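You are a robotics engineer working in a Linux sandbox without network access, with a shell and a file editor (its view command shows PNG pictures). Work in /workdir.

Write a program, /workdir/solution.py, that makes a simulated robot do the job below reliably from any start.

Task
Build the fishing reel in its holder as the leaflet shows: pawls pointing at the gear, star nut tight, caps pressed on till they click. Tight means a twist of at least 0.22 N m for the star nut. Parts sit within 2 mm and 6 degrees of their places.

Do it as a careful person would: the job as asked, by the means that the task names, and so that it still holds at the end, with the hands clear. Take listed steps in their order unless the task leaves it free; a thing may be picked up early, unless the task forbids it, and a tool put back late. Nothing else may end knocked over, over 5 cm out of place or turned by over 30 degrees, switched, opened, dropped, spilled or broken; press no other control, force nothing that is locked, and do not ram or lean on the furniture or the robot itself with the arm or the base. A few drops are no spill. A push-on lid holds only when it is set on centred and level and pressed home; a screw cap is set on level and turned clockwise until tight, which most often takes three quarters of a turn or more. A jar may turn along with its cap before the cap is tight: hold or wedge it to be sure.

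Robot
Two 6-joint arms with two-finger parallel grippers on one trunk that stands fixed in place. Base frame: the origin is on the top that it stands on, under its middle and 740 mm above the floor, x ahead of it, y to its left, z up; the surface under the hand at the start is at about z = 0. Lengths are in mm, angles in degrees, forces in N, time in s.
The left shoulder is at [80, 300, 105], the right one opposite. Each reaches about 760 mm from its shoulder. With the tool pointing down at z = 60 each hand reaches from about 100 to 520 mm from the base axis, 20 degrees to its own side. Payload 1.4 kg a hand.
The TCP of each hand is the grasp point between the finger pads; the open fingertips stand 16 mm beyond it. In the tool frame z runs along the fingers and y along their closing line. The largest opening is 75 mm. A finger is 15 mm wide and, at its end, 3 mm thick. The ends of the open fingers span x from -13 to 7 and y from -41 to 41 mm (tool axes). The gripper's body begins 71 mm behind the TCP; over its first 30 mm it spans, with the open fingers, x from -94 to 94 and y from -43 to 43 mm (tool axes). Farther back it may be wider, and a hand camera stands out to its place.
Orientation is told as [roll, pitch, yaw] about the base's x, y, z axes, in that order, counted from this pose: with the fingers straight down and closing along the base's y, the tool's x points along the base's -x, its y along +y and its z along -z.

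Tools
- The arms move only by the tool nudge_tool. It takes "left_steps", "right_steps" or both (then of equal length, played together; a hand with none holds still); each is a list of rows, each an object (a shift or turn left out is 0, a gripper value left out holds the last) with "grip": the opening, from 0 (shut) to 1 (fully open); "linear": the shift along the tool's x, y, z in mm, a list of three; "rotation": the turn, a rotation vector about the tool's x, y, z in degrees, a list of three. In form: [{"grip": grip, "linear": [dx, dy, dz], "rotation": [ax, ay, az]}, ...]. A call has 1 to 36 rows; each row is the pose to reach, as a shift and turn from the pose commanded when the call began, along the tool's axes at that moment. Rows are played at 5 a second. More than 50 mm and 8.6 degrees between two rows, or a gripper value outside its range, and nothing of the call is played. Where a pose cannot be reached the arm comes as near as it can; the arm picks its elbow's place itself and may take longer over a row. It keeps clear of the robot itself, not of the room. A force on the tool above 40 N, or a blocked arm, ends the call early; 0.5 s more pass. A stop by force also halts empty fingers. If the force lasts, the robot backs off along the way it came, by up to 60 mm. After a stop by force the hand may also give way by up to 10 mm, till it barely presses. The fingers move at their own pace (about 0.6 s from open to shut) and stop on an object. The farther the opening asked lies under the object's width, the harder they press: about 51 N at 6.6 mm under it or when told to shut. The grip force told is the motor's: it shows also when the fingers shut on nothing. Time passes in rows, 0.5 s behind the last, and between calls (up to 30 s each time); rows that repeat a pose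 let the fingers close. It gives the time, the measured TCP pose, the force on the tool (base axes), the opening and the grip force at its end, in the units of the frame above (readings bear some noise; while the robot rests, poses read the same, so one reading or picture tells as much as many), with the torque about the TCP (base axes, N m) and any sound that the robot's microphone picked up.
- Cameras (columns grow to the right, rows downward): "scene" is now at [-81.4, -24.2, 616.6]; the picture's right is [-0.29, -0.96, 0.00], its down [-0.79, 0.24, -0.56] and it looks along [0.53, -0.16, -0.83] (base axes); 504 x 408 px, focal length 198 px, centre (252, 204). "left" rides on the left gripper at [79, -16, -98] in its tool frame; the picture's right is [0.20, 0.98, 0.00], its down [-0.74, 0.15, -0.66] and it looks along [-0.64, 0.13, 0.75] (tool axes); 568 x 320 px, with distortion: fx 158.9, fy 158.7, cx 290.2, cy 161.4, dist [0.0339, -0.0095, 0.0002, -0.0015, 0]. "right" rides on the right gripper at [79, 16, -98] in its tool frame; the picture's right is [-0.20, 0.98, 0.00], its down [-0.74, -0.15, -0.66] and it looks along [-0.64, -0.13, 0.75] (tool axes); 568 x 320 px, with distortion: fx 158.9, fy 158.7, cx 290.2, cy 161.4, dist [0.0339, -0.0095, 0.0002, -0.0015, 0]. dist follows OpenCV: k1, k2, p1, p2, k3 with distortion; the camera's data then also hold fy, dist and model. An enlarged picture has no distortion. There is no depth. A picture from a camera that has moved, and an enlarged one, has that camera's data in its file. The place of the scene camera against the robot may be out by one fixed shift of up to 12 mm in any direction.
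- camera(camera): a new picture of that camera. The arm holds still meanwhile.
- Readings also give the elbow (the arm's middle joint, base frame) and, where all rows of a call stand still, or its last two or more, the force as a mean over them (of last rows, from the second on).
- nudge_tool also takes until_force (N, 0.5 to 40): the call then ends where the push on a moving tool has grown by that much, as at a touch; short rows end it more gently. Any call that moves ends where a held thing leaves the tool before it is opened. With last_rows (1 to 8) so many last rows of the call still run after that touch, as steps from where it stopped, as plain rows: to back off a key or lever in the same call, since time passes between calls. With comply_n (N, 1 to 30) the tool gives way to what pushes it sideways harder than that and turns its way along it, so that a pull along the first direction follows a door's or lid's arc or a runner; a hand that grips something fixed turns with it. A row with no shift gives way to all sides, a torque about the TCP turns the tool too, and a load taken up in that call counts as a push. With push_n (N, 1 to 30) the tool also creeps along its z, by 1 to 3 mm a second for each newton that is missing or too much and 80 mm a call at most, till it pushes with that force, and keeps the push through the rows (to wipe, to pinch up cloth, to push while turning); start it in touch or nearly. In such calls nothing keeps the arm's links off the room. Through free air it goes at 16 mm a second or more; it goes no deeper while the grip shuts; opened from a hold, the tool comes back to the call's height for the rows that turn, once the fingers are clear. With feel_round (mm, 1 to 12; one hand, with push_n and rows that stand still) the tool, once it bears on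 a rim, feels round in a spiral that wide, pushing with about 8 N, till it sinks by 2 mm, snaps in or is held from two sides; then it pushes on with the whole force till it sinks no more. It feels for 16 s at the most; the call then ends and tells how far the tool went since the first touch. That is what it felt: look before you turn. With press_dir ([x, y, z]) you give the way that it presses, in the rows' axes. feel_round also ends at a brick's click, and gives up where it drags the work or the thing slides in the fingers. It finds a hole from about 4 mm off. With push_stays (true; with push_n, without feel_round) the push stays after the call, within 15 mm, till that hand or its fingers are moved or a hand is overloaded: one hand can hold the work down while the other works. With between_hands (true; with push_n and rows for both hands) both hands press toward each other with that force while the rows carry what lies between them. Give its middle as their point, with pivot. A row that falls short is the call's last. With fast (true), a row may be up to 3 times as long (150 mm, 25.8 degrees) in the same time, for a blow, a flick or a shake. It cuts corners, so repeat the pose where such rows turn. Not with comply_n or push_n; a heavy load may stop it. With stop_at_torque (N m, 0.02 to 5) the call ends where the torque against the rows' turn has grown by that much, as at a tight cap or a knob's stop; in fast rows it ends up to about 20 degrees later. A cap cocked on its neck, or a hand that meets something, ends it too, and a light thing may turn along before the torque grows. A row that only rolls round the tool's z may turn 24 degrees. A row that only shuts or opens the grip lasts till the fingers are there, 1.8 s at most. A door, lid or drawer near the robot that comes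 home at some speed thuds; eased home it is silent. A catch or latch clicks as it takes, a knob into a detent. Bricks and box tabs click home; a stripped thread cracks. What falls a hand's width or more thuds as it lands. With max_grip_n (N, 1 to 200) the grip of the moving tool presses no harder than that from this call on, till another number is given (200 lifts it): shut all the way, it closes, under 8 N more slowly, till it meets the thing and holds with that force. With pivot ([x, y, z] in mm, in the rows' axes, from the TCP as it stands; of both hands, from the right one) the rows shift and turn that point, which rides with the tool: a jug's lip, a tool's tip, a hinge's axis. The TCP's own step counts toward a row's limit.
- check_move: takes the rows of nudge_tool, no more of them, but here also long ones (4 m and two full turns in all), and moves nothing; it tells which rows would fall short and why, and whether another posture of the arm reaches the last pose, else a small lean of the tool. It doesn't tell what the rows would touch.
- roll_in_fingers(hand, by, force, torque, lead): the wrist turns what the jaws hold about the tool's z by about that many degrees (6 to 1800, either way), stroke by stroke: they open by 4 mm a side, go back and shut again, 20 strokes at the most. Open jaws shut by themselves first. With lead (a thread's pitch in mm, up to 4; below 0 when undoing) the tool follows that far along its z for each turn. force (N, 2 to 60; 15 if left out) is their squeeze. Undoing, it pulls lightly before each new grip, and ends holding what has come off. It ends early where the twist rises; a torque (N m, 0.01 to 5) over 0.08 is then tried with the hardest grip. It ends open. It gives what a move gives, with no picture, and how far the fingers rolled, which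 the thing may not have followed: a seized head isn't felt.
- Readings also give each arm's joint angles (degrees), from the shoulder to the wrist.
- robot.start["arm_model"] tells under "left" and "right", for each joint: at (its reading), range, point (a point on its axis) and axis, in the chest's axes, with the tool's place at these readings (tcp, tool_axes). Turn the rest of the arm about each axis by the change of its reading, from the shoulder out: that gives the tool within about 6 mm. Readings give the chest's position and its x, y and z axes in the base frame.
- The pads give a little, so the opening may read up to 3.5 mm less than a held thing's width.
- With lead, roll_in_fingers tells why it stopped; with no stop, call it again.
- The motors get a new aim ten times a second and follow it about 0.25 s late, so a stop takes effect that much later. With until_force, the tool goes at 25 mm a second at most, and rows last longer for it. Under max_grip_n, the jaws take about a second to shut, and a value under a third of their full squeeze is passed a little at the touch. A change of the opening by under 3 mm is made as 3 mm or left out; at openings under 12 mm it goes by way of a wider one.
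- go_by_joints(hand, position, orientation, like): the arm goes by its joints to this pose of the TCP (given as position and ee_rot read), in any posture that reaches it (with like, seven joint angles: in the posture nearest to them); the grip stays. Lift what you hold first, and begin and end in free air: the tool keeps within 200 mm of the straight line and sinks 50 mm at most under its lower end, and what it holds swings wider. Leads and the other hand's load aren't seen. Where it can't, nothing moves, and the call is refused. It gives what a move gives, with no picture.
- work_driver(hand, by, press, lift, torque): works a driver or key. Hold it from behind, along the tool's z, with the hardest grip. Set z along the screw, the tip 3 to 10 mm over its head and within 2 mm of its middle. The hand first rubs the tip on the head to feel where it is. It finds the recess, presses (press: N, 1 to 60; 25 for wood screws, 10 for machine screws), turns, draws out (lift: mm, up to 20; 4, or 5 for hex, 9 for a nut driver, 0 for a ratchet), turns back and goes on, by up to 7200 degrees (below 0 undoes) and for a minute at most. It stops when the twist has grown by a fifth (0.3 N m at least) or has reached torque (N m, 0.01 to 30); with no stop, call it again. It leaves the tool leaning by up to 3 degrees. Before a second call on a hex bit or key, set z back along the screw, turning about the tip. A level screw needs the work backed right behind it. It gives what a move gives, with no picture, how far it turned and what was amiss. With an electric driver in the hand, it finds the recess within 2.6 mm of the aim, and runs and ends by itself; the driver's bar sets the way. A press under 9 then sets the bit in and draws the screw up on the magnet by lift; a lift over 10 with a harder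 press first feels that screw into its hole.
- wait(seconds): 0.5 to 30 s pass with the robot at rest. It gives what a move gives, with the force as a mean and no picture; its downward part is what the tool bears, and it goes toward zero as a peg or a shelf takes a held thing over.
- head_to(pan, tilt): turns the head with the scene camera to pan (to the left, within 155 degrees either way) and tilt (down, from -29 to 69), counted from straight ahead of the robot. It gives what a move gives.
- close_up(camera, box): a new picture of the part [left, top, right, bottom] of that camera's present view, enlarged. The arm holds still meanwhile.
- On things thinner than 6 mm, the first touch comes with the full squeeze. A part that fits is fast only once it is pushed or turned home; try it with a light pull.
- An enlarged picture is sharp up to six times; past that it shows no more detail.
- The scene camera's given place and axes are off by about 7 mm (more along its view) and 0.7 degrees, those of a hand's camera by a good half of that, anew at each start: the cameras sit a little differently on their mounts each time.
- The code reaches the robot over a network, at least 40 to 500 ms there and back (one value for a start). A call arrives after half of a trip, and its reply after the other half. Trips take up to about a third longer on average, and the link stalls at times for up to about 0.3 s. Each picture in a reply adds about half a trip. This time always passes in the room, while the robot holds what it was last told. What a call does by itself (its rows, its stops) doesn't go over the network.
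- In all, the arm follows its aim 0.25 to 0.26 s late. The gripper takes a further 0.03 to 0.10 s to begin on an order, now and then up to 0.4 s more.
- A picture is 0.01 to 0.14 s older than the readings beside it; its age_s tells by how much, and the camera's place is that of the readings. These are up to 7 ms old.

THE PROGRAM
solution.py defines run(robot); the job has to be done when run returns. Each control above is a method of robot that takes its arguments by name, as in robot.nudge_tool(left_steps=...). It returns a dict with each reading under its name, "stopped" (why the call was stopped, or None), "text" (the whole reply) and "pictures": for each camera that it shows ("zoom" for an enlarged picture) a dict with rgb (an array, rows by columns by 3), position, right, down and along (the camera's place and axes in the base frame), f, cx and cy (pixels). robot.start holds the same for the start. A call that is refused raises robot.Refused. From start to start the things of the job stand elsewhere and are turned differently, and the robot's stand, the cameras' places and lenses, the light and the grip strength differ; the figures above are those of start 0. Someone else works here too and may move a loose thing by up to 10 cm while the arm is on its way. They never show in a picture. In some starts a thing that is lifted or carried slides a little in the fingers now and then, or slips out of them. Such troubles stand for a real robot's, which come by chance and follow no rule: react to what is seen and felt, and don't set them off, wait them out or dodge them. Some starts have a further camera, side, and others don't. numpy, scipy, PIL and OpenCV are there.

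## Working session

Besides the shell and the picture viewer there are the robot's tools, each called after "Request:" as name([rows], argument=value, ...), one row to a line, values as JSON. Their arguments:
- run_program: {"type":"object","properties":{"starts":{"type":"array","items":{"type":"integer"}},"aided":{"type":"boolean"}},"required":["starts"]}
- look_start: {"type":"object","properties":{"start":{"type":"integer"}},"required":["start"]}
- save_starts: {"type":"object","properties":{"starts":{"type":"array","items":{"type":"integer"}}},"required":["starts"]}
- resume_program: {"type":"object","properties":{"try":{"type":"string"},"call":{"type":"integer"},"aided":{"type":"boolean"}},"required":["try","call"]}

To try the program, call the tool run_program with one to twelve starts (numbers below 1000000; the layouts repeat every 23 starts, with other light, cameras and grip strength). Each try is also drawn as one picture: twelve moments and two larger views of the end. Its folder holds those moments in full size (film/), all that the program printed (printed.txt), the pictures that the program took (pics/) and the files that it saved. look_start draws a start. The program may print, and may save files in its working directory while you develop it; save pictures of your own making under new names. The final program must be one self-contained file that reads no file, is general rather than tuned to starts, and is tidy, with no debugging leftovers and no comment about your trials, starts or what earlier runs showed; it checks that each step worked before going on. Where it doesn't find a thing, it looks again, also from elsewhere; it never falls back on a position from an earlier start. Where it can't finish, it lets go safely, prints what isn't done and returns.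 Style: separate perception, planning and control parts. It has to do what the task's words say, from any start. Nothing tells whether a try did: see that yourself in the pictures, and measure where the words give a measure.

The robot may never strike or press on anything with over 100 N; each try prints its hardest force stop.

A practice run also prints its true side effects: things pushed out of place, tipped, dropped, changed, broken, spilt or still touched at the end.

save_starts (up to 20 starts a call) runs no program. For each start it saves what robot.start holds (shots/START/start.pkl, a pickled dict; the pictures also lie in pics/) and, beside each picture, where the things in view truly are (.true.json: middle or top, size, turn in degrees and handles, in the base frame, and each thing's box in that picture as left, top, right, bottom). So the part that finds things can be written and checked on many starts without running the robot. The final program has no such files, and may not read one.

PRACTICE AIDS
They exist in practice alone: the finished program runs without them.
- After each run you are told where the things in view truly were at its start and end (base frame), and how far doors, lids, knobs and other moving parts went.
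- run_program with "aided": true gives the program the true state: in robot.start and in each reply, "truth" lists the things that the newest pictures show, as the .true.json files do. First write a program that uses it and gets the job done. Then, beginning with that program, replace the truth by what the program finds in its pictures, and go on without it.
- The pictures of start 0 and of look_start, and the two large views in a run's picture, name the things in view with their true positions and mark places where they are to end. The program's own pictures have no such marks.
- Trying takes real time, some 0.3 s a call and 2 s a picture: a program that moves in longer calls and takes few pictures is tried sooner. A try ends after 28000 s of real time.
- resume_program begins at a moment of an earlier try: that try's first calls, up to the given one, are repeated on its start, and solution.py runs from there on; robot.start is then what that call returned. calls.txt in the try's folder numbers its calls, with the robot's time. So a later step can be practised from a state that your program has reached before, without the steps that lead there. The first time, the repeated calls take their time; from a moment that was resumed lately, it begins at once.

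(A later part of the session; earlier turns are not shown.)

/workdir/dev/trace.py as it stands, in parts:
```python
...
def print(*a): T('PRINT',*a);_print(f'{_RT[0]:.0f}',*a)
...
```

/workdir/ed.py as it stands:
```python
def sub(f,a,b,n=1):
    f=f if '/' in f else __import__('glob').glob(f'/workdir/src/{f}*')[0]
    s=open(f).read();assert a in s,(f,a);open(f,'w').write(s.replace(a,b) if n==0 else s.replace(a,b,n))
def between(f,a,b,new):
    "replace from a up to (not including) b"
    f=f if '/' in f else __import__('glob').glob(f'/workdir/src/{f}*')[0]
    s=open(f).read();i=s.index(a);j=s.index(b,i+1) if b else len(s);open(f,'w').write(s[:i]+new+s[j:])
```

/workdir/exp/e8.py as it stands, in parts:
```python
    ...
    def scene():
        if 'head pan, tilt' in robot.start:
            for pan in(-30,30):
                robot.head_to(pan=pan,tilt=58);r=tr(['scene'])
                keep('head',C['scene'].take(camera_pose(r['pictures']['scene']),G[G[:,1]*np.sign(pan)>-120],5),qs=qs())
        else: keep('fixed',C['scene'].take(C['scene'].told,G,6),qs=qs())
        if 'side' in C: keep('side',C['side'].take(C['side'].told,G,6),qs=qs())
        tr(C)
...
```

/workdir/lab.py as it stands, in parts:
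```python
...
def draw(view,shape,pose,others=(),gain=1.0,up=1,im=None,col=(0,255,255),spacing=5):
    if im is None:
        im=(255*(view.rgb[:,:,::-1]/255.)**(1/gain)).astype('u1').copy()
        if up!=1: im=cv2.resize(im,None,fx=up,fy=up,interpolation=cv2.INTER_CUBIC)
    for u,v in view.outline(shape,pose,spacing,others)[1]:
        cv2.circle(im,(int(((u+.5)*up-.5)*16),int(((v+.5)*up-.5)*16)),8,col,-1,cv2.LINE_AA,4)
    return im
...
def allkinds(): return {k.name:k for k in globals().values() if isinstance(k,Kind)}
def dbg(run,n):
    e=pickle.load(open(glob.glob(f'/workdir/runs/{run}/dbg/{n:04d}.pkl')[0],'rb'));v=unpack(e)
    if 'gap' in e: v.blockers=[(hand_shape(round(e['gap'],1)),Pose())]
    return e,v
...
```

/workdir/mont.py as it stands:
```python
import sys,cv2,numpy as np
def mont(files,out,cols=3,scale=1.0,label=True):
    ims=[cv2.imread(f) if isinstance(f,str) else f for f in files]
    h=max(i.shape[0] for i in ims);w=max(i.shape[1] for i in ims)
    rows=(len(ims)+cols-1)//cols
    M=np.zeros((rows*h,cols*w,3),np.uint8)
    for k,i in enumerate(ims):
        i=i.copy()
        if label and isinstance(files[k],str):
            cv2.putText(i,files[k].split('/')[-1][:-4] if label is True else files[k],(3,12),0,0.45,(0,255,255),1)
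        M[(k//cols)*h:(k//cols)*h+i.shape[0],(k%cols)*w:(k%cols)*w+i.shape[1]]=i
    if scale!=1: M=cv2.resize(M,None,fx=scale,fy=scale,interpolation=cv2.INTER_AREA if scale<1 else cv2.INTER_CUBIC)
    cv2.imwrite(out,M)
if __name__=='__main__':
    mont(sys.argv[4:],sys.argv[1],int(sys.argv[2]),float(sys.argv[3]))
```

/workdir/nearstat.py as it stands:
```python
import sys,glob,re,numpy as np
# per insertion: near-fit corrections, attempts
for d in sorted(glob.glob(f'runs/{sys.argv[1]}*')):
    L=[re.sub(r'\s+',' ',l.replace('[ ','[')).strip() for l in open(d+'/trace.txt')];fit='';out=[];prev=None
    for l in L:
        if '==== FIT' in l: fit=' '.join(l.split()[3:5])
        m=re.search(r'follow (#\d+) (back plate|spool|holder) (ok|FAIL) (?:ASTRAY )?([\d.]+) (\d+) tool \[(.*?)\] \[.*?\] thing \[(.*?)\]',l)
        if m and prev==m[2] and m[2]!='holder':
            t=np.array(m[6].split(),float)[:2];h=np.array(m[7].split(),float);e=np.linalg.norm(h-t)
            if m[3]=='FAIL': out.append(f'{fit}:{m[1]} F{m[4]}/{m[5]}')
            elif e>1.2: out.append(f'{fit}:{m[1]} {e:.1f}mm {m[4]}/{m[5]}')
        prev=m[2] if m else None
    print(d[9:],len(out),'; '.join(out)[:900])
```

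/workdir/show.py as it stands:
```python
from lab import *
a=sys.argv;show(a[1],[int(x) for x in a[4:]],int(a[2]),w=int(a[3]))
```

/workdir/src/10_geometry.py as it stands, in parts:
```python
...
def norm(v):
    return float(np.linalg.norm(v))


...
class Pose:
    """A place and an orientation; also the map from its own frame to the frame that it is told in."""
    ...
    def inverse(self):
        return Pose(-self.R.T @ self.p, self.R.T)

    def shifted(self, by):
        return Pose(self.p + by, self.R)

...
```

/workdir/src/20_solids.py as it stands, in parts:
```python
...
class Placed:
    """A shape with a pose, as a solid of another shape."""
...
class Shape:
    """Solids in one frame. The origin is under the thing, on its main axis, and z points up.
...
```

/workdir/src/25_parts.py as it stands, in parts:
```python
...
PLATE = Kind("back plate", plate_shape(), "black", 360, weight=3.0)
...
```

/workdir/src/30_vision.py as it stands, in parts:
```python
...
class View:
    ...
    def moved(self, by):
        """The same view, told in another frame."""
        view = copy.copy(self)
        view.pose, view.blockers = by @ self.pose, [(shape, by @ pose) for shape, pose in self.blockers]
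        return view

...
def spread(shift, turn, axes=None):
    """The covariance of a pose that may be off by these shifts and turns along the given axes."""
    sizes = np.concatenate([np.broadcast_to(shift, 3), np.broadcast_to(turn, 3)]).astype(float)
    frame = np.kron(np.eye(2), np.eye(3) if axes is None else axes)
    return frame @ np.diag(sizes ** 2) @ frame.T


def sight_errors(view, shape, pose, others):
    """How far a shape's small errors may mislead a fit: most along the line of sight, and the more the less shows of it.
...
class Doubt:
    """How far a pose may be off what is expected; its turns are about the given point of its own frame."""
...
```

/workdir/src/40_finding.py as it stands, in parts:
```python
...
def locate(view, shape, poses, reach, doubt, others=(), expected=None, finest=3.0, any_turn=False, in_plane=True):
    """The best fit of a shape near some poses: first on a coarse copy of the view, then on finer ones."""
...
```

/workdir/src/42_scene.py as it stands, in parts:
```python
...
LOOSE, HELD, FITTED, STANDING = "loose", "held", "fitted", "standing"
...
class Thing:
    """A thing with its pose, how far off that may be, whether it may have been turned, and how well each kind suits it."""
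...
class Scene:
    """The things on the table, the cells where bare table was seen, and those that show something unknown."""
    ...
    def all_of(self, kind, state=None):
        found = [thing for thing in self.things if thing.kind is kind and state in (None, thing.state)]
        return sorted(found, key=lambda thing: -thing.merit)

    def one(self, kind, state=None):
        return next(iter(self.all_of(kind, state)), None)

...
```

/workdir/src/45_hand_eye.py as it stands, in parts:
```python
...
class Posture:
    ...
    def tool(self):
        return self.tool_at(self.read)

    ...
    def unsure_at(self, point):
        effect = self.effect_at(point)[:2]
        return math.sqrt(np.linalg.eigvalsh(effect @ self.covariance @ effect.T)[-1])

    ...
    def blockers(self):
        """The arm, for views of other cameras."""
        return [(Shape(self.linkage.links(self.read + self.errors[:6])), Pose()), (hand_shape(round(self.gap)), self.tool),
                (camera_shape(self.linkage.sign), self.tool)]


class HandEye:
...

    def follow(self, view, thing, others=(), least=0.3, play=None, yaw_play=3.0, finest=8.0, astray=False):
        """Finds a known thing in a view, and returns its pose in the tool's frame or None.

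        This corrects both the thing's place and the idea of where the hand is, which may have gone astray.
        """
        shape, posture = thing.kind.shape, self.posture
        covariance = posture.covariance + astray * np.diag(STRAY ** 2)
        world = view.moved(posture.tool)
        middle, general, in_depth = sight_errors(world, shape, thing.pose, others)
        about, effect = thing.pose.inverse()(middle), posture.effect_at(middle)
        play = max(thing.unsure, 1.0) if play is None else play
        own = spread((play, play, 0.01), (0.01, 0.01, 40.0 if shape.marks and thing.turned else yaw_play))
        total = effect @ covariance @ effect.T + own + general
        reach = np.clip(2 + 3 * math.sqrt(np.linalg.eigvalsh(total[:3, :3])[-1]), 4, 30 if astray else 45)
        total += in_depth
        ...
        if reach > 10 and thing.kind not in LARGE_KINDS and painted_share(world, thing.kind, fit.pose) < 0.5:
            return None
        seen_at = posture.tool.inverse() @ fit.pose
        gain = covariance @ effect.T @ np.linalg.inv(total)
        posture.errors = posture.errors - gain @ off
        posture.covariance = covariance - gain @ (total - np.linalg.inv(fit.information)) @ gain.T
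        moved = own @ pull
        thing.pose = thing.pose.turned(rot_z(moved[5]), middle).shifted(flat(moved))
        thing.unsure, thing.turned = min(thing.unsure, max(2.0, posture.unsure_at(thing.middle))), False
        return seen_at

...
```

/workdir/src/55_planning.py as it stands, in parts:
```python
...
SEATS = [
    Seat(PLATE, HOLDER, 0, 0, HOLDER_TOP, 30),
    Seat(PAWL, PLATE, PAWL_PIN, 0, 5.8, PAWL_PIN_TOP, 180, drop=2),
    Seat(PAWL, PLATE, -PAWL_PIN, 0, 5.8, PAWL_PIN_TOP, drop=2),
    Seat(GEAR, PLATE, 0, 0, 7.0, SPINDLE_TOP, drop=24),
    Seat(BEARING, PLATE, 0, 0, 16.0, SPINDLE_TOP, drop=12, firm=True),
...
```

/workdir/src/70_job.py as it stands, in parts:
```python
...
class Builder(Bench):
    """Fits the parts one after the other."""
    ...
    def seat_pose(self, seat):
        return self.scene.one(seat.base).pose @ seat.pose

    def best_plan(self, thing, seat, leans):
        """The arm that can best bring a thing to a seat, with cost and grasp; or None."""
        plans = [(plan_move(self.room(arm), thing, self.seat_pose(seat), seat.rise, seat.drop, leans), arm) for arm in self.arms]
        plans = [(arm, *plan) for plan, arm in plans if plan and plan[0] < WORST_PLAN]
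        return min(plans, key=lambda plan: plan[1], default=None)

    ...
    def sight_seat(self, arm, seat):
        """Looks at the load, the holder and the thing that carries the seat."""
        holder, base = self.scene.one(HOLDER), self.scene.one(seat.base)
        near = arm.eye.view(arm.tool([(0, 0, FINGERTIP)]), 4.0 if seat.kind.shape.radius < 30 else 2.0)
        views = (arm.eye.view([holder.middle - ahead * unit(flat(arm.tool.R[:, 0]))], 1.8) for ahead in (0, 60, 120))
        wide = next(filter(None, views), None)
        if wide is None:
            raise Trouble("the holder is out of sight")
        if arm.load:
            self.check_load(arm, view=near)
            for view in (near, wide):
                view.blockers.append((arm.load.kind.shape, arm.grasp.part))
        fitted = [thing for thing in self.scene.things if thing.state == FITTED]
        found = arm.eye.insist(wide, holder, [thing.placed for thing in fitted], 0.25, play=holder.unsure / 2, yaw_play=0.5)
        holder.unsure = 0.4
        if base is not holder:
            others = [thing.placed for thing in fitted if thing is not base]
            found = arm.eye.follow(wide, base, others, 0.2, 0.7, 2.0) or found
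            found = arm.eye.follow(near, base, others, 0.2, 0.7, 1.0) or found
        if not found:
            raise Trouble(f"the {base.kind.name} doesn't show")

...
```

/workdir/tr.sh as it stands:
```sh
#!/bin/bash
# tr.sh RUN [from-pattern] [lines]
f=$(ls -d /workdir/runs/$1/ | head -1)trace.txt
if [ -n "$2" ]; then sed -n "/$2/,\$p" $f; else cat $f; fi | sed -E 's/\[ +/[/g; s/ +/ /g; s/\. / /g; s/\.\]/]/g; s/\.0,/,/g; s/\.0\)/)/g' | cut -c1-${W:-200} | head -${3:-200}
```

```bash
cd /workdir && cat src/60_control.py src/35_cameras.py; python3 nearstat.py 030
```

```text
# ======================================================================================================
# Control: moving an arm
# ======================================================================================================

FULL_OPENING = 75.0
USUAL_TRAIL = np.array([0.2, 0.62, 0.38, 0.3, 0.43, 0.22])
MOST_SAG = np.array([0.15, 1.0, 1.0, 1.0, 0.4, 0.3])
JOINT_STIFFNESS = np.array([80.0, 80.0, 80.0, 10.0, 10.0, 10.0])


class Trouble(Exception):
    """A step went wrong, and has to be begun again."""


class Slip(Trouble):
    """The load has left the fingers."""


class Arm:
    """Moves one arm. Friction makes each joint trail its aim, so the aim is put ahead by what was seen of that."""

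    def __init__(self, robot, side):
        self.robot, self.side = robot, side
        self.posture = Posture(side, robot.start)
        self.linkage = self.posture.linkage
        self.eye = HandEye(robot, self.posture)
        self.aim = self.posture.read.copy()
        self.trail = USUAL_TRAIL * [[-1], [1]]
        self.aim_known = True
        self.push = 0.0
        self.clicks = 0
        self.reply = robot.start
        self.load = self.grasp = self.partner = None

    @property
    def tool(self):
        return self.posture.tool

    @property
    def gap(self):
        return self.posture.gap

    def note(self, reply):
        self.reply = reply
        self.posture.note(reply)
        self.clicks += any(sound in reply["text"] for sound in ("click", "snap"))
        if self.load:
            self.load.pose = self.tool @ self.grasp.part

    def play(self, aims, opening=None, **options):
        """Plays rows of joint aims; tells whether all were played."""
        aims = np.clip(aims, LOWEST_JOINTS + 0.3, HIGHEST_JOINTS - 0.3)
        aims[:, 2] = np.maximum(aims[:, 2], FOREARM_BEND + 1)
        for first in range(0, len(aims), 36):
            back = self.linkage.tool(self.aim).inverse()
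            steps = [back @ self.linkage.tool(aim) for aim in aims[first:first + 36]]
            rows = [{"linear": step.p.tolist(), "rotation": rotation_vector(step.R).tolist()} for step in steps]
            if opening is not None:
                rows[0]["grip"] = float(np.clip(opening / FULL_OPENING, 0, 1))
            try:
                self.note(self.robot.nudge_tool(**{self.side + "_steps": rows}, **options))
            except self.robot.Refused as refusal:
                raise Trouble(f"a move was refused: {refusal}") from None
            self.aim = aims[first:first + 36][-1]
            refused = "out of reach" in self.reply["text"] or "would meet" in self.reply["text"]
            if refused:
                self.posture.shun(self.posture.read, aims[-1])
            stopped = refused or self.reply["stopped"]
            if stopped:
                self.lose_aim()
                self.partner.lose_aim()
            if self.load and (self.gap < self.grasp.hold.width - 6 or "left the tool" in self.reply["text"]):
                raise Slip(f"the {self.load.kind.name} slipped out of the fingers")
            if stopped:
                return False
        return True

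    def follow(self, path, opening=None, free=False, push=0.0, **options):
        """Goes through joint readings, pushing down with some force by the end.

        After a slow move through free air, it notes how far each joint trails.
        """
        self.find_aim()
        middle, half = self.trail.mean(0), (self.trail[1] - self.trail[0]) / 2
        lead, last, aims = np.clip((self.ahead - middle) / half, -1, 1), self.posture.read, []
        for joints, force in zip(path, np.linspace(self.push, push, len(path) + 1)[1:]):
            lead, last = np.clip(lead + (joints - last) / 0.06, -1, 1), joints
            aims.append(joints + middle + lead * half + self.bend(joints, force))
        self.push = push
        done = self.play(self.in_steps(aims + aims[-1:]), opening, **options)
        if done and free and not push:
            surprise = np.clip(self.ahead - middle - lead * half, -0.3, 0.3) * (np.abs(lead) > 0.99)
            middle = np.clip(middle + 0.25 * surprise, -MOST_SAG, MOST_SAG)
            half = np.clip(half + 0.2 * surprise * lead, 0.4 * USUAL_TRAIL, 2.5 * USUAL_TRAIL)
            self.trail = middle + half * [[-1], [1]]
        return done

    @property
    def ahead(self):
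        """How far the aim is ahead of the joints, apart from what the load and the push need."""
        return self.aim - self.posture.read - self.bend(self.posture.read, self.push)

    def bend(self, joints, push):
        """How far the aim has to be ahead of the joints for the hand to bear its load and push down with a force."""
        force = (self.load.kind.weight if self.load else 0.0) - push
        levers = np.degrees(self.linkage.twist(joints, self.linkage.tool(joints)((0, 0, 12)))[2]) / 1000
        return np.degrees(levers * force / JOINT_STIFFNESS)

    def in_steps(self, aims):
        """Puts in rows where two aims lie too far apart."""
        rows = [self.aim]
        for aim in aims:
            for count in itertools.count(2):
                between = np.linspace(rows[-1], aim, count)
                poses = [self.linkage.tool(joints) for joints in between]
                if all(norm(a.p - b.p) < 46 and a.turn_to(b) < 8 for a, b in zip(poses, poses[1:])):
                    break
            rows += list(between[1:])
        return np.array(rows[1:])

    def travel(self, stations, opening=None, pace=40.0):
        """Goes by the joints from station to station, slowing down at each."""
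        path, last = [], self.posture.read
        for station in stations:
            poses = [self.linkage.tool(joints) for joints in np.linspace(last, station, 7)]
            rows = sum(max(norm(a.p - b.p) / pace, a.turn_to(b) / 7.0) for a, b in zip(poses, poses[1:]))
            if rows > 0.02:
                share = np.linspace(0, 1, 2 + math.ceil(1.25 * rows))[1:]
                share = share - np.sin(2 * math.pi * share) / (8 * math.pi)
                path += [last + part * (station - last) for part in share]
            last = station
        if not self.follow(path or [last], opening):
            raise Trouble("the arm was stopped on its way")

    def slide(self, tool, pace=8.0, opening=None, free=True, push=0.0):
        """Takes the tool straight to a pose, by so many mm a row."""
        start = self.tool
        count = max(1, math.ceil(max(norm(tool.p - start.p) / pace, start.turn_to(tool) / 5)))
        shares_of_way = list(np.linspace(0, 1, count + 1)[1:-1]) + [1 - 0.3 / count] * (count > 1) + [1.0]
        return self.follow([self.posture.nearest_joints(start.toward(tool, share))[0] for share in shares_of_way],
                           opening, free and pace <= 10, push)

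    def swing(self, tool, about, angle, push=0.0, **options):
        """Turns the tool from a pose about an upright axis."""
        angles = np.linspace(0, angle, 1 + math.ceil(abs(angle) / 7.5))[1:]
        path = [self.posture.nearest_joints(tool.turned(rot_z(a), about))[0] for a in angles]
        return not path or self.follow(path, push=push, **options)

    @property
    def twist(self):
        """The torque against a clockwise turn."""
        return float(self.reply[self.side + "_ft_torque"][2])

    def settle(self, tool, point=(0, 0, FINGERTIP), within=0.45, tries=4):
        """Goes to a pose again and again, till a point of the tool lies right above or at its place; tells if it got near."""
        for attempt in range(tries + 2):
            miss = tool(point) - self.tool(point)
            near = norm(miss[:2]) < within + 2.5
            if near and (attempt >= tries or norm(miss[:2]) < within and abs(miss[2]) < max(within, 1.2)
                         and self.tool.turn_to(tool) < max(within, 0.8)):
                return True
            if attempt == tries:
                self.lose_aim()
            self.slide(tool)
        return norm(flat(tool(point) - self.tool(point))) < within + 2.5

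    def lower(self, tool, step=9.0):
        """Sinks to a pose by short steps; tells whether nothing held the hand or its load up."""
        for _ in range(30):
            height = max(self.tool.p[2] - tool.p[2] - step, 0.0)
            self.slide(tool.raised(height), 5.0, free=False)
            if self.tool.p[2] - tool.p[2] - height > (3.5 if height == 0 else 0.6 * step):
                return False
            if height == 0:
                return True
        return False

    def touch_down(self, tool, beyond=8.0):
        """Sinks through a pose till the hand or its load is held up; tells whether it was."""
        for depth in np.arange(2.5, beyond + 0.1, 2.0):
            self.slide(tool.raised(-depth), 4.0, free=False)
            if self.tool.p[2] - (tool.p[2] - depth) > 1.7:
                return True
        return False

    def press(self, tool, firmest, beyond=3.0):
        """Goes down the line through a pose, pushing the harder the less it sinks, till it sinks no more."""
        push = 0.0
        for _ in range(40):
            before = self.tool.p[2]
            if not self.slide(tool.raised(before - 6 - tool.p[2]), 3.0, free=False, push=push):
                return
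            sunk = before - self.tool.p[2]
            if sunk < 0.4 and push >= firmest or self.tool.p[2] < tool.p[2] - beyond:
                return
            push = min(push + max(5 - sunk, 0.0), firmest)

    def relax(self):
        """Aims the joints at where they are."""
        self.push = 0.0
        self.play(self.in_steps(list(np.linspace(self.aim, self.posture.read + self.trail.mean(0), 3)[1:])))

    def open(self, opening):
        self.play(np.array([self.aim] * 2), opening)

    def close(self, force):
        self.play(np.array([self.aim] * 3), 0.0, max_grip_n=force)

    def lose_aim(self):
        self.aim, self.aim_known, self.push = self.posture.read.copy(), False, 0.0

    def find_aim(self):
        """After a stop the aim is not known exactly; an absolute move to where the hand is sets it anew."""
        if not self.aim_known:
            aim = self.linkage.tool(self.aim)
            axes = aim.R @ TOOL_DOWN
            angles = [bearing_of((axes[2, 2], axes[2, 1])), -math.degrees(math.asin(axes[2, 0])), bearing_of(axes[:, 0])]
            try:
                self.note(self.robot.go_by_joints(hand=self.side, position=aim.p.tolist(), orientation=angles,
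                                                  like=list(self.reply[self.side + "_joint angles"])))
                self.aim_known = True
            except self.robot.Refused:
                pass

# ======================================================================================================
# Perception: taking pictures
# ======================================================================================================


class Camera:
    """Takes enlarged pictures of wanted places and joins them into one view."""

    def __init__(self, robot, name):
        self.robot, self.name = robot, name
        picture = robot.start["pictures"][name]
        self.f, self.centre = float(picture["f"]), np.array([picture["cx"], picture["cy"]], float)
        self.size = np.array(picture["rgb"].shape[1::-1], float)
        self.bend = picture.get("dist", (0.0, 0.0))[:2]
        self.told = camera_pose(picture)

    def pixels(self, pose, points):
        """Where points lie in the plain picture; those out of sight are left out."""
        local = pose.inverse()(np.atleast_2d(points))
        plane = local[:, :2] / np.maximum(local[:, 2:], 1e-3)
        spread = np.minimum((plane ** 2).sum(1, keepdims=True), 4.0)
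        pixels = self.f * plane * (1 + self.bend[0] * spread + self.bend[1] * spread ** 2) + self.centre
        return pixels[(local[:, 2] > 1) & np.all((pixels > 0) & (pixels < self.size), 1)]

    def boxes(self, pixels, zoom):
        """Boxes of one enlargement that together cover some pixels."""
        tile = self.size / zoom
        low, high = pixels.min(0), pixels.max(0)
        counts = np.maximum(np.ceil((high - low - 0.07 * tile) / (0.93 * tile)), 1).astype(int)
        first = (low + high - tile - (counts - 1) * 0.93 * tile) / 2
        boxes = []
        for index in itertools.product(range(counts[0]), range(counts[1])):
            corner = np.clip(first + 0.93 * tile * index, 0, self.size - tile)
            if np.all((pixels >= corner) & (pixels <= corner + tile), 1).any():
                boxes.append([float(v) for v in (*corner, *(corner + tile))])
        return boxes

    def take(self, pose, points, zoom):
        """Enlarged pictures that show the points, from a camera that is at about this pose."""
        pixels = self.pixels(pose, points)
        boxes = self.boxes(pixels, zoom) if len(pixels) else []
        return [self.robot.close_up(camera=self.name, box=box)["pictures"]["zoom"] for box in boxes]
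start10 5 1 pawl:#36 F0.00/0; 2 pawl:#78 F0.00/0; 5 spool:#173 1.2mm 0.59/36; 6 bearing:#213 1.2mm 0.58/245; 11 spindle:#382 1.3mm 0.51/187
start11 7 2 pawl:#75 F0.00/0; 5 spool:#166 1.8mm 0.64/23; 8 pressure:#261 1.5mm 0.55/198; 10 star:#304 F0.32/116; 10 star:#308 F0.53/98; 10 star:#312 3.6mm 0.56/82; 10 star:#323 F0.00/0
start13 1 1 pawl:#44 1.7mm 0.76/93
start14 8 1 pawl:#44 F0.00/0; 5 spool:#196 1.2mm 0.74/26; 5 spool:#200 1.6mm 0.73/28; 10 star:#412 1.6mm 0.67/33; 10 star:#415 1.5mm 0.55/255; 10 star:#427 1.5mm 0.55/223; 13 handle:#537 F0.00/0; 13 handle:#549 F0.00/0
start16 8 2 pawl:#81 F0.00/0; 8 pressure:#261 1.3mm 0.62/213; 8 pressure:#269 1.5mm 0.70/182; 10 star:#307 1.4mm 0.60/165; 10 star:#311 1.5mm 0.65/133; 15 handle:#494 1.2mm 0.66/138; 15 handle:#498 1.2mm 0.70/107; 15 handle:#501 1.6mm 0.65/53
start18 13 1 pawl:#45 F0.00/0; 5 spool:#177 1.7mm 0.42/102; 8 pressure:#254 1.3mm 0.66/121; 9 sleeve:#276 F0.28/156; 10 star:#317 2.8mm 0.49/91; 10 star:#320 2.0mm 0.54/145; 10 star:#324 1.6mm 0.47/190; 10 star:#332 1.3mm 0.52/210; 10 star:#340 1.3mm 0.53/225; 10 star:#368 1.3mm 0.55/247; 11 spindle:#416 F0.87/14; 14 handle:#507 1.4mm 0.51/116; 16 line:#543 F0.79/12
start19 3 1 pawl:#41 2.3mm 0.44/354; 8 pressure:#247 1.7mm 0.55/221; 9 sleeve:#276 1.2mm 0.55/176
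start20 13 1 pawl:#40 F0.00/0; 5 spool:#156 F0.00/0; 5 spool:#160 F0.00/0; 5 spool:#164 F0.71/13; 8 pressure:#237 F0.38/224; 8 pressure:#241 F0.49/177; 10 star:#301 1.8mm 0.54/220; 13 handle:#426 F0.00/0; 15 handle:#476 F0.00/0; 15 handle:#484 F0.39/210; 15 handle:#488 F0.43/181; 15 handle:#491 F0.00/0; 16 line:#520 1.5mm 0.58/62
start21 9 1 pawl:#44 F0.00/0; 1 pawl:#57 1.3mm 0.43/475; 1 pawl:#137 1.2mm 0.46/473; 9 sleeve:#341 1.3mm 0.42/98; 10 star:#359 1.4mm 0.52/202; 12 handle:#458 1.3mm 0.65/201; 15 handle:#538 1.3mm 0.63/156; 15 handle:#541 1.3mm 0.64/80; 16 line:#553 F0.00/0
start22 14 1 pawl:#44 F0.00/0; 9 sleeve:#277 F0.30/136; 10 star:#290 F0.39/194; 10 star:#305 1.4mm 0.50/228; 10 star:#309 1.4mm 0.48/218; 11 spindle:#373 1.5mm 0.66/92; 12 handle:#410 F0.00/0; 12 handle:#414 F0.00/0; 12 handle:#418 F0.00/0; 12 handle:#422 F0.00/0; 12 handle:#426 F0.00/0; 12 handle:#430 F0.00/0; 15 handle:#508 F0.00/0; 16 line:#519 F0.00/0
start3 0 
start8 5 5 spool:#169 F0.62/11; 10 star:#326 1.2mm 0.55/155; 15 handle:#498 F0.39/185; 15 handle:#501 1.9mm 0.59/95; 16 line:#511 F0.00/0
```

```bash
cd /workdir && python3 - <<'E'
from ed import *
sub('45','''finest=8.0, astray=False):
        """Finds a known thing in a view, and returns its pose in the tool's frame or None.

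        This corrects both the thing's place and the idea of where the hand is, which may have gone astray.
        """
        shape, posture = thing.kind.shape, self.posture
''','''finest=8.0, astray=False, shape=None):
        """Finds a known thing in a view, by its own shape or another, and returns its pose in the tool's frame or None.

        This corrects both the thing's place and the idea of where the hand is, which may have gone astray.
        """
        shape, posture = shape or thing.kind.shape, self.posture
''')
sub('45','''        thing.unsure, thing.turned = min(thing.unsure, max(2.0, posture.unsure_at(thing.middle))), False
''','''        thing.unsure = min(thing.unsure, max(2.0, posture.unsure_at(thing.middle)))
        thing.turned &= shape is not thing.kind.shape
''')
sub('70','''            others = [thing.placed for thing in fitted if thing is not base]
            found = arm.eye.follow(wide, base, others, 0.2, 0.7, 2.0) or found
            found = arm.eye.follow(near, base, others, 0.2, 0.7, 1.0) or found
''','''            found = arm.eye.follow(wide, base, [thing.placed for thing in fitted if thing is not base], 0.2, 0.7, 2.0) or found
            others = [self.fitted[seat].placed] if seat in self.fitted and not arm.load else []
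            found = arm.eye.follow(near, base, others, 0.2, 0.7, 1.0, shape=self.built(seat)) or found
''')
sub('70','''    def best_plan(self, thing, seat, leans):''','''    def built(self, but):
        """The shape of all that sits on other seats than one, in the frame of that seat's base."""
        back = self.scene.one(but.base).pose.inverse()
        return Shape(Placed(thing.kind.shape, back @ Pose(self.seat_pose(seat).p, thing.pose.R))
                     for seat, thing in self.fitted.items() if seat is not but)

    def best_plan(self, thing, seat, leans):''')
E
cat > t90.py <<'E'
from lab import *
import re
K=allkinds()
def case(run,n,k):
    e,v=dbg(run,n);tool=Pose(*e['tool']);sc=Scene()
    for nm,p,R,st,m in e['things']:
        t=Thing(K[nm],Pose(p,R));t.state=st;t.turned=False;sc.things.append(t)
    b=Builder.__new__(Builder);b.scene=sc
    b.fitted={s:min(sc.all_of(s.kind,FITTED),key=lambda t:norm(t.pose.p-b.seat_pose(s).p)) for s in SEATS[:k]}
    seat=SEATS[k];base=sc.one(seat.base)
    held=[t for t in sc.things if t.state==HELD]
    for t in held: v.blockers.append((t.kind.shape,tool.inverse()@t.pose))
    return e,v,tool,b,seat,base
if __name__=='__main__':
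  ims=[]
  for a in sys.argv[1:]:
    s,n,k=map(int,a.split(':'));e,v,tool,b,seat,base=case(f'030_start{s}',n,k)
    w=v.moved(tool);sh=b.built(seat);out=[]
    for name,shape,others in(('own',base.kind.shape,[t.placed for t in b.fitted.values() if t is not base]),('all',sh,[])):
        mid,g,d=sight_errors(w,shape,base.pose,others);about=base.pose.inverse()(mid)
        for dx in((0,0),(2,0),(-2,0),(0,2),(0,-2)):
            p0=base.pose.shifted([*dx,0]);t=time.time()
            f=locate(w,shape,[p0],6,Doubt(spread((1.5,1.5,1),(.6,.6,1))+g+d,about),others,p0,8.)
            top=f.pose((0,0,98 if base.kind is PLATE else 57))-base.pose((0,0,98 if base.kind is PLATE else 57))
            out.append(f'{name} {f.score:.2f}/{int(f.count)} {top}')
        print(a,' | '.join(out),round(time.time()-t,1));out=[]
        ims.append(draw(w,shape,f.pose,others,gain=1.4))
  mont(ims,'v/a.png',2)
E
python3 t90.py 11:304:10 11:308:10 11:312:10 18:317:10 22:290:10 22:410:12
```

```text
11:304:10 own 0.54/76 [-2.02 -2.07 -2.63] | own 0.54/77 [-1.54 -2.35 -3.32] | own 0.50/87 [-5.84  0.31  3.33] | own 0.42/115 [-9.89  2.64  6.9 ] | own 0.55/75 [-2.91 -1.53 -1.31] 0.1
11:304:10 all 0.57/623 [ 0.76  0.06 -3.39] | all 0.57/624 [ 0.77  0.05 -3.39] | all 0.57/623 [ 0.75  0.06 -3.38] | all 0.57/623 [ 0.76  0.06 -3.39] | all 0.57/624 [ 0.76  0.06 -3.38] 0.2
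11:308:10 own 0.59/92 [-5.96 -0.06  3.51] | own 0.59/92 [-6.03 -0.03  3.63] | own 0.48/101 [-5.79 -0.08 -0.13] | own 0.57/93 [-5.42 -0.35  2.36] | own 0.56/99 [-5.41 -0.38  4.84] 0.1
11:308:10 all 0.59/749 [ 0.18  0.05 -2.82] | all 0.59/748 [ 0.2   0.04 -2.81] | all 0.59/749 [ 0.18  0.05 -2.82] | all 0.59/750 [ 0.18  0.06 -2.82] | all 0.59/748 [ 0.19  0.04 -2.81] 0.2
11:312:10 own 0.57/84 [-2.8   1.72  5.8 ] | own 0.63/79 [-3.17  1.96  4.3 ] | own 0.57/84 [-2.57  1.63  5.49] | own 0.61/67 [1.53 8.21 2.38] | own 0.62/80 [-3.14  1.95  4.22] 0.1
11:312:10 all 0.59/733 [ 3.29  2.04 -2.54] | all 0.59/733 [ 3.3   2.04 -2.53] | all 0.59/733 [ 3.29  2.04 -2.53] | all 0.59/733 [ 3.29  2.04 -2.54] | all 0.59/732 [ 3.29  2.03 -2.53] 0.2
18:317:10 own 0.42/130 [-4.95 -5.48  8.44] | own 0.50/105 [-4.4  -5.06  9.05] | own 0.43/127 [-5.13 -5.75  8.68] | own 0.44/122 [-4.68 -5.35  8.81] | own 0.64/65 [-1.67 -3.18  2.69] 0.1
18:317:10 all 0.59/790 [-0.47  2.69  0.23] | all 0.59/790 [-0.44  2.69  0.22] | all 0.59/790 [-0.5   2.69  0.26] | all 0.59/790 [-0.48  2.7   0.23] | all 0.59/790 [-0.47  2.68  0.24] 0.2
22:290:10 own 0.44/252 [ 2.67  4.34 -2.57] | own 0.43/252 [ 2.67  4.51 -1.85] | own 0.39/207 [-5.72 -2.    2.36] | own 0.44/254 [ 2.6   4.41 -2.53] | own 0.41/187 [-3.65 -4.24  1.86] 0.1
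22:290:10 all 0.54/750 [ 0.78 -0.16  0.07] | all 0.55/748 [ 0.78 -0.17  0.07] | all 0.54/750 [ 0.77 -0.16  0.07] | all 0.55/750 [ 0.75 -0.12  0.13] | all 0.54/749 [ 0.8  -0.19  0.03] 0.2
22:410:12 own 0.00/0 [0. 0. 0.] | own 0.00/0 [2. 0. 0.] | own 0.00/0 [-2.  0.  0.] | own 0.00/0 [0. 2. 0.] | own 0.00/0 [ 0. -2.  0.] 0.0
22:410:12 all 0.00/0 [0. 0. 0.] | all 0.00/0 [2. 0. 0.] | all 0.00/0 [-2.  0.  0.] | all 0.00/0 [0. 2. 0.] | all 0.00/0 [ 0. -2.  0.] 0.0
```

View /workdir/v/a.png

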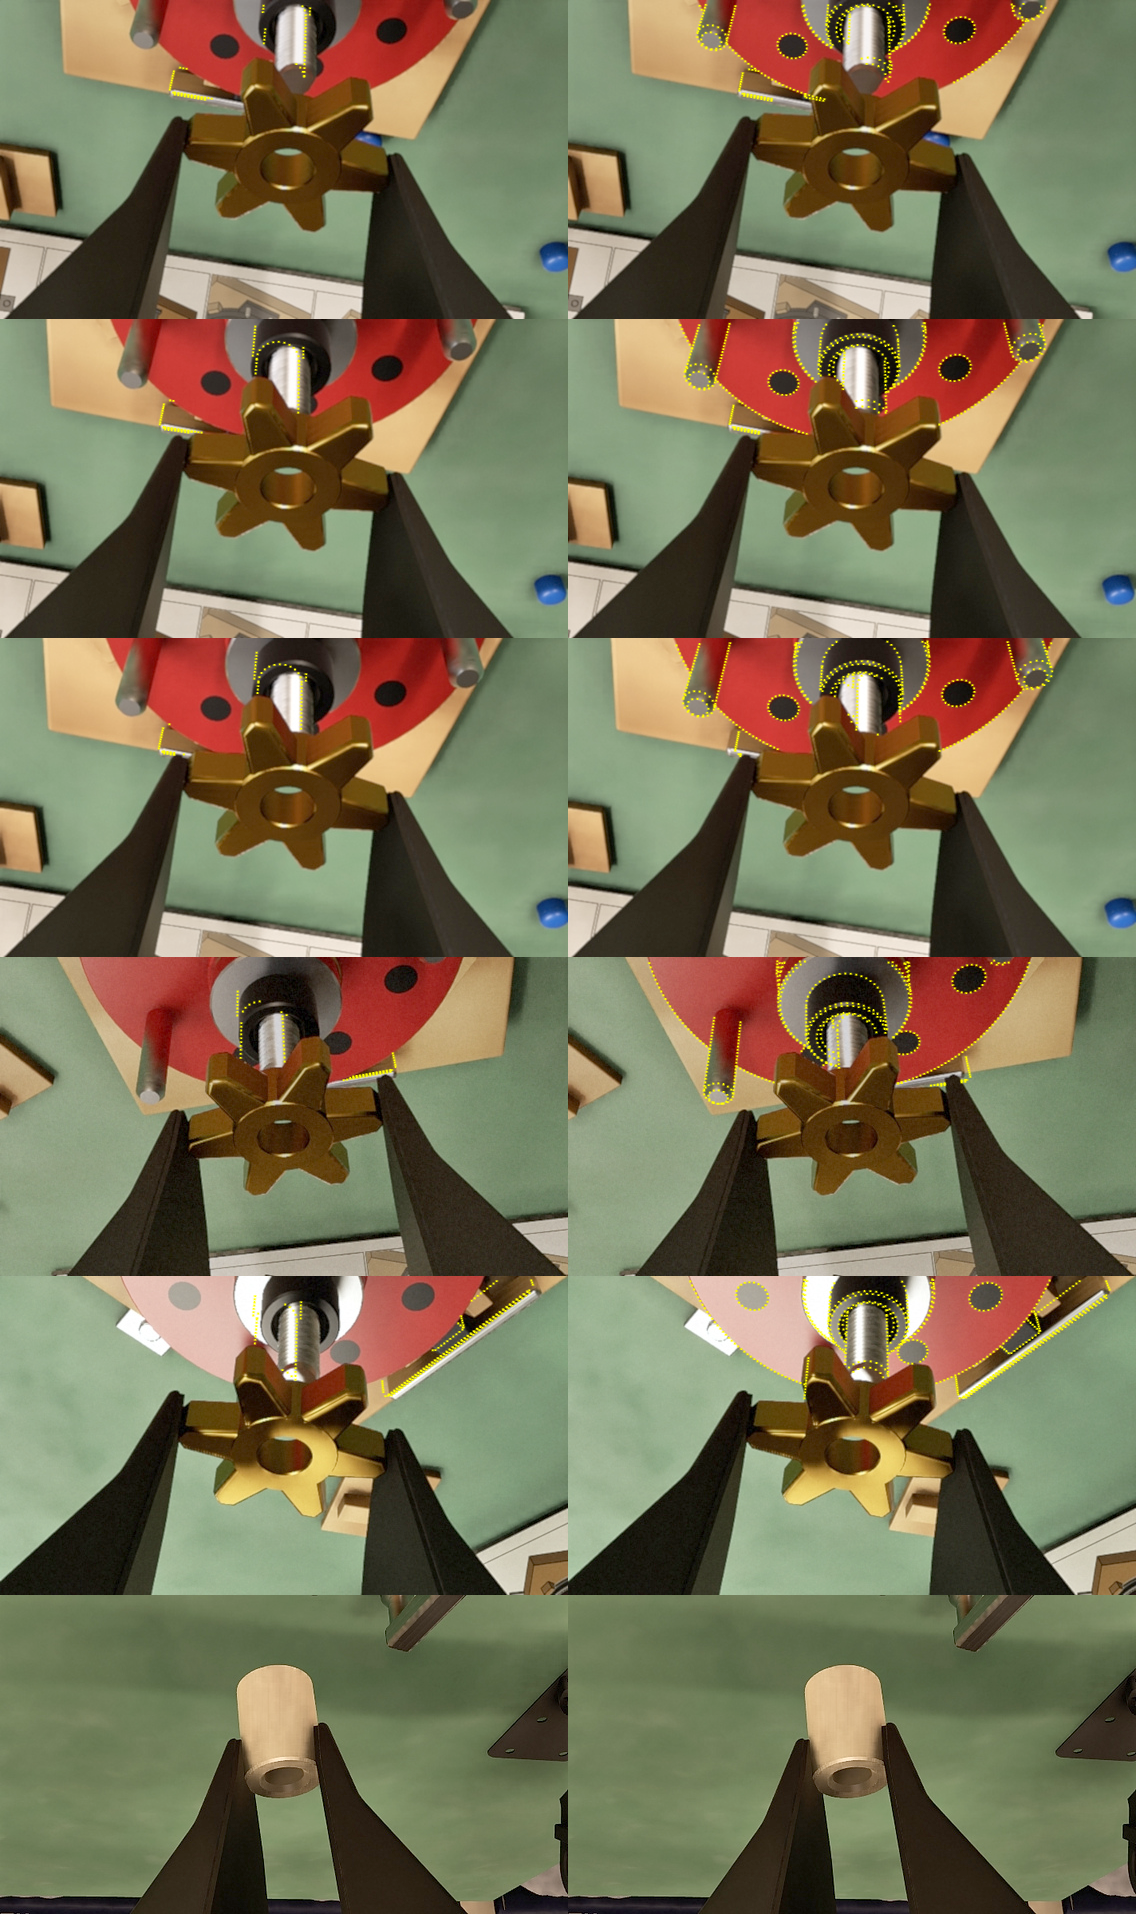

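```bash
cd /workdir && W=170 ./tr.sh 030_start22 "FIT 12" 62 | cut -c1-150; python3 show.py 030_start22 3 400 427 428 429 430 431 434
```

```text
1237.1 ==== FIT 12 handle call 951 cpu 197
1237.1 plan handle ('right', 6.6, 24)
1237.1 plan handle None
1237.1 travel right [[163, -105, 144], [511, -237, 87]]
1244.4 follow #390 handle ok 0.79 168 tool [2.4 1 1.4] [0.1 -0.3 0 ] thing [-5.9 -3.4] 0.00
1244.4 round #391 ['handle 0.69 [540 -236.5]'] err [-0.4 0.1 0.1 1.2 -2 2.1 -3 9.1 -0.1]
1244.4 plan handle ('right', 6.5, 24)
1244.4 PICK right handle [540 -236.5 0 ] r 484 way -7 lean 24 spare 6.00
1244.4 travel right [[534, -236, 52]]
1247.1 follow #392 handle ok 0.81 292 tool [-0.3 -0.6 1 ] [0 -0 -0] thing [0.5 1.8] 0.00
1248.8 slide [1.3 2.3 -8.8] miss [-0.5 -0.2 1.5] 0.30 F [0.6 -0.3 0.5] tip z 30.44
1248.8 follow #393 handle ok 0.79 288 tool [-0.8 -0.2 0.4] [0 0 -0] thing [0.2 0.1] -0.00
1250.4 slide [1.6 0.4 -10.9] miss [-0.4 -0 1.2] 0.30 F [0.6 -0.6 0.3] tip z 21.17
1251.4 slide [0.5 0.1 -5.2] miss [-1.2 -0.3 -0.9] 0.50 F [0.6 -0.8 0.8] tip z 15.14
1252.5 slide [1.1 0.3 0.9] miss [-1 0 -0.9] 0.40 F [2.4 0.4 -0.9] tip z 15.11
1252.5 TRUTH reel handle (551, -236, 13) 171.00
1253.9 closed 16.50 59.70
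1253.9 TRUTH reel handle (551, -236, 25) 171.00
1255.3 slide [0 0 12] miss [0.2 -0.3 0.2] 0.10 F [-0.8 -1.2 -2.6] load z 12.20
1255.3 held #394 handle 0.69 gap 16.50 d [-1.1 -0.4 0.2] [0.9 0.2 -0.8] wide 0.70
1255.3 PRINT Once more: the handle has to be taken anew
1255.3 TRUTH reel handle (551, -236, 37) 171.00
1257.1 slide [0 0 12] miss [-0.2 0.1 -0 ] 0.10 F [-0.4 0 -1.7] load z 24.42
1257.1 SET_DOWN right [440 -240 0]
1257.1 travel right [[432, -240, 50]]
1257.1 TRUTH reel handle (449, -241, 33) 171.00 tilt 1
1259.4 held #395 handle 0.70 gap 16.50 d [0 -0 0] [0 0 -0] wide 0.71
1259.4 TRUTH reel handle (448, -242, 17) 170.00 tilt 1
1261.2 slide [-0.4 -0.3 -13.6] miss [-1 -0.4 -2.8] 0.40 F [0.9 1 0.2] load z 3.21
1261.2 TRUTH reel handle (448, -241, 14) 170.00 tilt 1
1262.2 slide [1 0.3 -2.7] miss [-1.1 0.6 -0.4] 0.50 F [-0.2 0.2 0.6] load z 0.09
1262.2 TRUTH reel handle (449, -241, 13) 170.00 tilt 1
1263.2 slide [1 -0.6 -1.6] miss [0.4 -0.3 0.8] 0.10 F [1.1 0.1 0.8] load z -0.70
1263.2 TRUTH reel handle (451, -241, 13) 170.00 tilt 1
1264.3 slide [-0.4 0.3 -2.8] miss [1.6 -0.1 2.5] 0.30 F [0.4 -0.2 3.3] load z -0.99
1265.3 TRUTH reel handle (451, -241, 13) 170.00
1267.9 slide [0 0 13.9] miss [0.1 0.1 1.7] 0.50 F [1.4 0.3 -1 ] tip z 29.72
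1267.9 plan handle ('right', 6.4, 24)
1267.9 plan handle None
1267.9 travel right [[407, -246, 87]]
1270.8 follow #396 handle ok 0.79 165 tool [0.4 0.2 0.3] [0.1 -0.1 0 ] thing [-0.8 -0.5] 0.00
1270.8 round #397 ['handle 0.69 [441.2 -241.1]'] err [-0.5 0.1 0.1 1.2 -1.8 2 -4.2 9.3 1.4]
1270.8 plan handle ('right', 6.4, 24)
1270.8 PICK right handle [441.2 -241.1 0 ] r 385 way -8 lean 24 spare 6.00
1270.8 travel right [[436, -241, 52]]
1273.6 follow #398 handle ok 0.81 295 tool [-0.4 -0.2 0.5] [0.1 0 -0 ] thing [0.9 1.3] -0.00
1274.8 slide [1.9 1.5 -3.1] miss [-1.1 0 -0.2] 0.20 F [-1.9 -0.3 0.4] tip z 34.78
1275.9 slide [1.1 -0 -5.8] miss [0.2 -0 0.3] 0.10 F [0.1 -1.1 0.8] tip z 29.28
1275.9 follow #399 handle ok 0.77 294 tool [-0.3 -0.1 0.4] [0.1 0 -0 ] thing [0.1 0.1] -0.00
1277.5 slide [0.2 0.2 -9.7] miss [-0.6 -0.2 0.4] 0.20 F [0.4 0.5 1.2] tip z 20.38
1278.5 slide [0.6 0.1 -4.4] miss [-1.1 -0.1 -1.2] 0.30 F [-1.8 -0.8 0.1] tip z 14.75
1279.5 slide [1.1 0.1 1.2] miss [-0.6 0.2 -2.2] 0.30 F [-3.1 0.5 0.2] tip z 13.81
1279.5 TRUTH reel handle (451, -242, 13) 170.00
1280.9 closed 16.50 59.50
1280.9 TRUTH reel handle (451, -241, 26) 170.00 tilt 1
1282.3 slide [0 0 12] miss [0.6 -0.3 1.7] 0.70 F [0.6 -0.2 -1.6] load z 13.70
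1282.3 held #400 handle 0.68 gap 16.50 d [0 -0.4 0 ] [0.8 0.4 0 ] wide 0.68
1282.3 PRINT Once more: the handle has to be taken anew
1282.3 TRUTH reel handle (452, -241, 39) 170.00 tilt 1
1284.2 slide [0 0 12] miss [0.3 0.6 0.8] 0.30 F [-0.9 0.4 -1.6] load z 26.48
1284.2 SET_DOWN right [440 -240 0]
1284.2 travel right [[434, -240, 49]]
```

View /workdir/v/a.png

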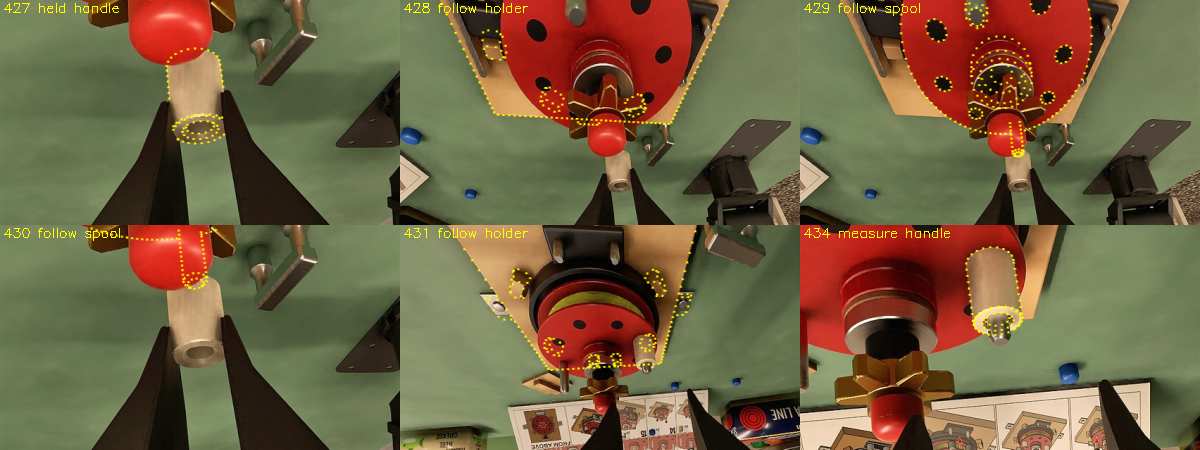

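```bash
cd /workdir && W=170 ./tr.sh 030_start22 "#405" 62 | cut -c1-150 | grep -v TRUTH
```

```text
1305.1 follow #405 handle ok 0.76 300 tool [0.1 -0.2 0.4] [0.1 -0.1 -0 ] thing [-0.1 0.2] 0.00
1306.8 slide [-1.3 0.5 -10.2] miss [-0.9 0.4 0.4] 0.10 F [0.3 -1.2 0 ] tip z 20.38
1307.8 slide [0.9 -0.4 -4.4] miss [-0.4 -0.2 -1 ] 0.30 F [0.1 0.1 0.5] tip z 14.96
1309.2 closed 16.50 59.60
1310.6 slide [0 0 12] miss [1.4 0.3 2 ] 0.70 F [-0.7 0.1 -0.7] load z 13.99
1310.6 held #406 handle 0.70 gap 16.50 d [-0 -0.3 -0.1] [0.6 0.3 0.2] wide 0.70
1310.6 travel right [[281, 167, 161]]
1316.3 held #407 handle 0.73 gap 16.50 d [-0 0 0] [-0 -0 -0] wide 0.55
1316.3 follow #408 holder ok 0.59 202 tool [1.2 -4.9 -0 ] [-1 0 -0.1] thing [-0 0] -0.10
1316.3 follow #409 spool FAIL 0.69 285 tool [0 0 0] [0 0 0] thing [0 0] 0.00
1316.3 follow #410 spool FAIL 0.00 0 tool [0 0 0] [0 0 0] thing [0 0] 0.00
1319.0 slide [-7.5 -7.8 1.5] miss [5.9 8.9 -8.1] 3.00 F [-0.4 -1 0.6] load z 115.90
1320.0 slide [-5.5 -8.3 -10.7] miss [-0.3 0 -3.9] 0.50 F [1.7 3.2 1.1] load z 101.14
1320.0 held #411 handle 0.60 gap 16.50 d [0.1 0 -0 ] [-0 0.1 0 ] wide 0.42
1320.0 follow #412 holder ok 0.64 201 tool [0.1 -0.7 -1.1] [-0.2 -0.1 -0.1] thing [-0 0.1] -0.10
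1320.0 follow #413 spool FAIL 0.75 377 tool [0 0 0] [0 0 0] thing [0 0] 0.00
1320.0 follow #414 spool FAIL 0.00 0 tool [0 0 0] [0 0 0] thing [0 0] 0.00
1322.2 slide [0 0.6 -0.1] miss [-0.4 0.3 0.4] 0.20 F [1.9 2.6 0.8] load z 100.40
1322.2 held #415 handle 0.62 gap 16.50 d [-0 0 -0] [-0 0 0] wide 0.44
1322.2 follow #416 holder ok 0.86 185 tool [0.5 0.8 -2.1] [0.3 -0.2 0 ] thing [-0.1 0 ] 0.10
1322.2 follow #417 spool ok 0.78 352 tool [0.1 -0.4 -0.9] [0.3 0 0.1] thing [-1.1 2.4] -1.40
1322.2 follow #418 spool FAIL 0.00 0 tool [0 0 0] [0 0 0] thing [0 0] 0.00
1324.4 slide [-0.5 1.9 -1.9] miss [0.7 -0.4 3.7] 0.60 F [-1.5 -3.2 -1.5] load z 99.21
1324.4 held #419 handle 0.68 gap 16.50 d [-0 0 0] [-0 -0.1 0 ] wide 0.49
1324.4 follow #420 holder ok 0.90 177 tool [0.2 0.6 -0.1] [0.2 -0.2 -0 ] thing [-0.1 -0.1] 0.10
1324.4 follow #421 spool ok 0.77 323 tool [-0 0.1 -0.4] [0.1 -0 0 ] thing [-0.2 0.2] 0.10
1324.4 follow #422 spool FAIL 0.00 0 tool [0 0 0] [0 0 0] thing [0 0] 0.00
1326.3 slide [-1.1 -0 -3.7] miss [-0.2 0.3 0.6] 0.30 F [-0.5 -1.4 -0.2] load z 95.58
1328.1 slide [0.2 -0.2 -9.6] miss [-0 -0.7 6.5] 0.70 F [1 0.8 0.2] load z 92.54
1329.1 slide [0.2 0.9 4.5] miss [0.7 -0.8 -0.9] 0.30 F [-2.3 -3.3 -1.7] load z 96.08
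1329.1 held #423 handle 0.66 gap 16.50 d [0 0 0] [-0 -0 0] wide 0.48
1329.1 follow #424 holder ok 0.87 190 tool [-0.7 0.2 -0.2] [0 0 0] thing [0.1 -0 ] -0.00
1329.1 follow #425 spool ok 0.79 332 tool [-0.1 0.2 -0.3] [0 -0 0] thing [0.2 -0 ] -0.00
1329.1 follow #426 spool FAIL 0.00 0 tool [0 0 0] [0 0 0] thing [0 0] 0.00
1331.0 slide [0.3 0.5 -0 ] miss [0.9 1 -0.3] 0.10 F [0.4 -0.3 0.3] load z 95.20
1331.0 held #427 handle 0.67 gap 16.50 d [0 0 -0] [-0 0 0] wide 0.48
1331.0 follow #428 holder ok 0.89 182 tool [-0.3 0.3 0.1] [0.1 -0 -0 ] thing [0 -0] 0.00
1331.0 follow #429 spool ok 0.80 320 tool [-0 0.1 -0.3] [0 -0 0] thing [-0 0] -0.00
1331.0 follow #430 spool FAIL 0.00 0 tool [0 0 0] [0 0 0] thing [0 0] 0.00
1332.9 slide [-0.7 -1.5 0.1] miss [-0.5 0.1 -2.7] 0.40 F [0.8 0.7 -2 ] load z 92.35
1333.9 slide [0.4 -0.2 2.6] miss [1.4 1 5.5] 0.80 F [-1.4 -2 -1 ] load z 100.50
1334.9 slide [-1.3 -0.8 -5.4] miss [-0.6 0.5 -0.7] 0.20 F [0.8 3 0 ] load z 94.33
1336.0 slide [0.5 -0.5 0.7] miss [0.9 0.6 2.2] 0.50 F [2.7 3.9 1.5] load z 97.21
1337.8 slide [-0.9 -0.5 -11.2] miss [-1 -0.3 1.5] 0.20 F [1.9 3.9 0.3] load z 87.51
1339.2 slide [1 0.3 -9 ] miss [-0.1 -0.3 -0.4] 0.20 F [2 2.8 0.8] load z 78.11
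```

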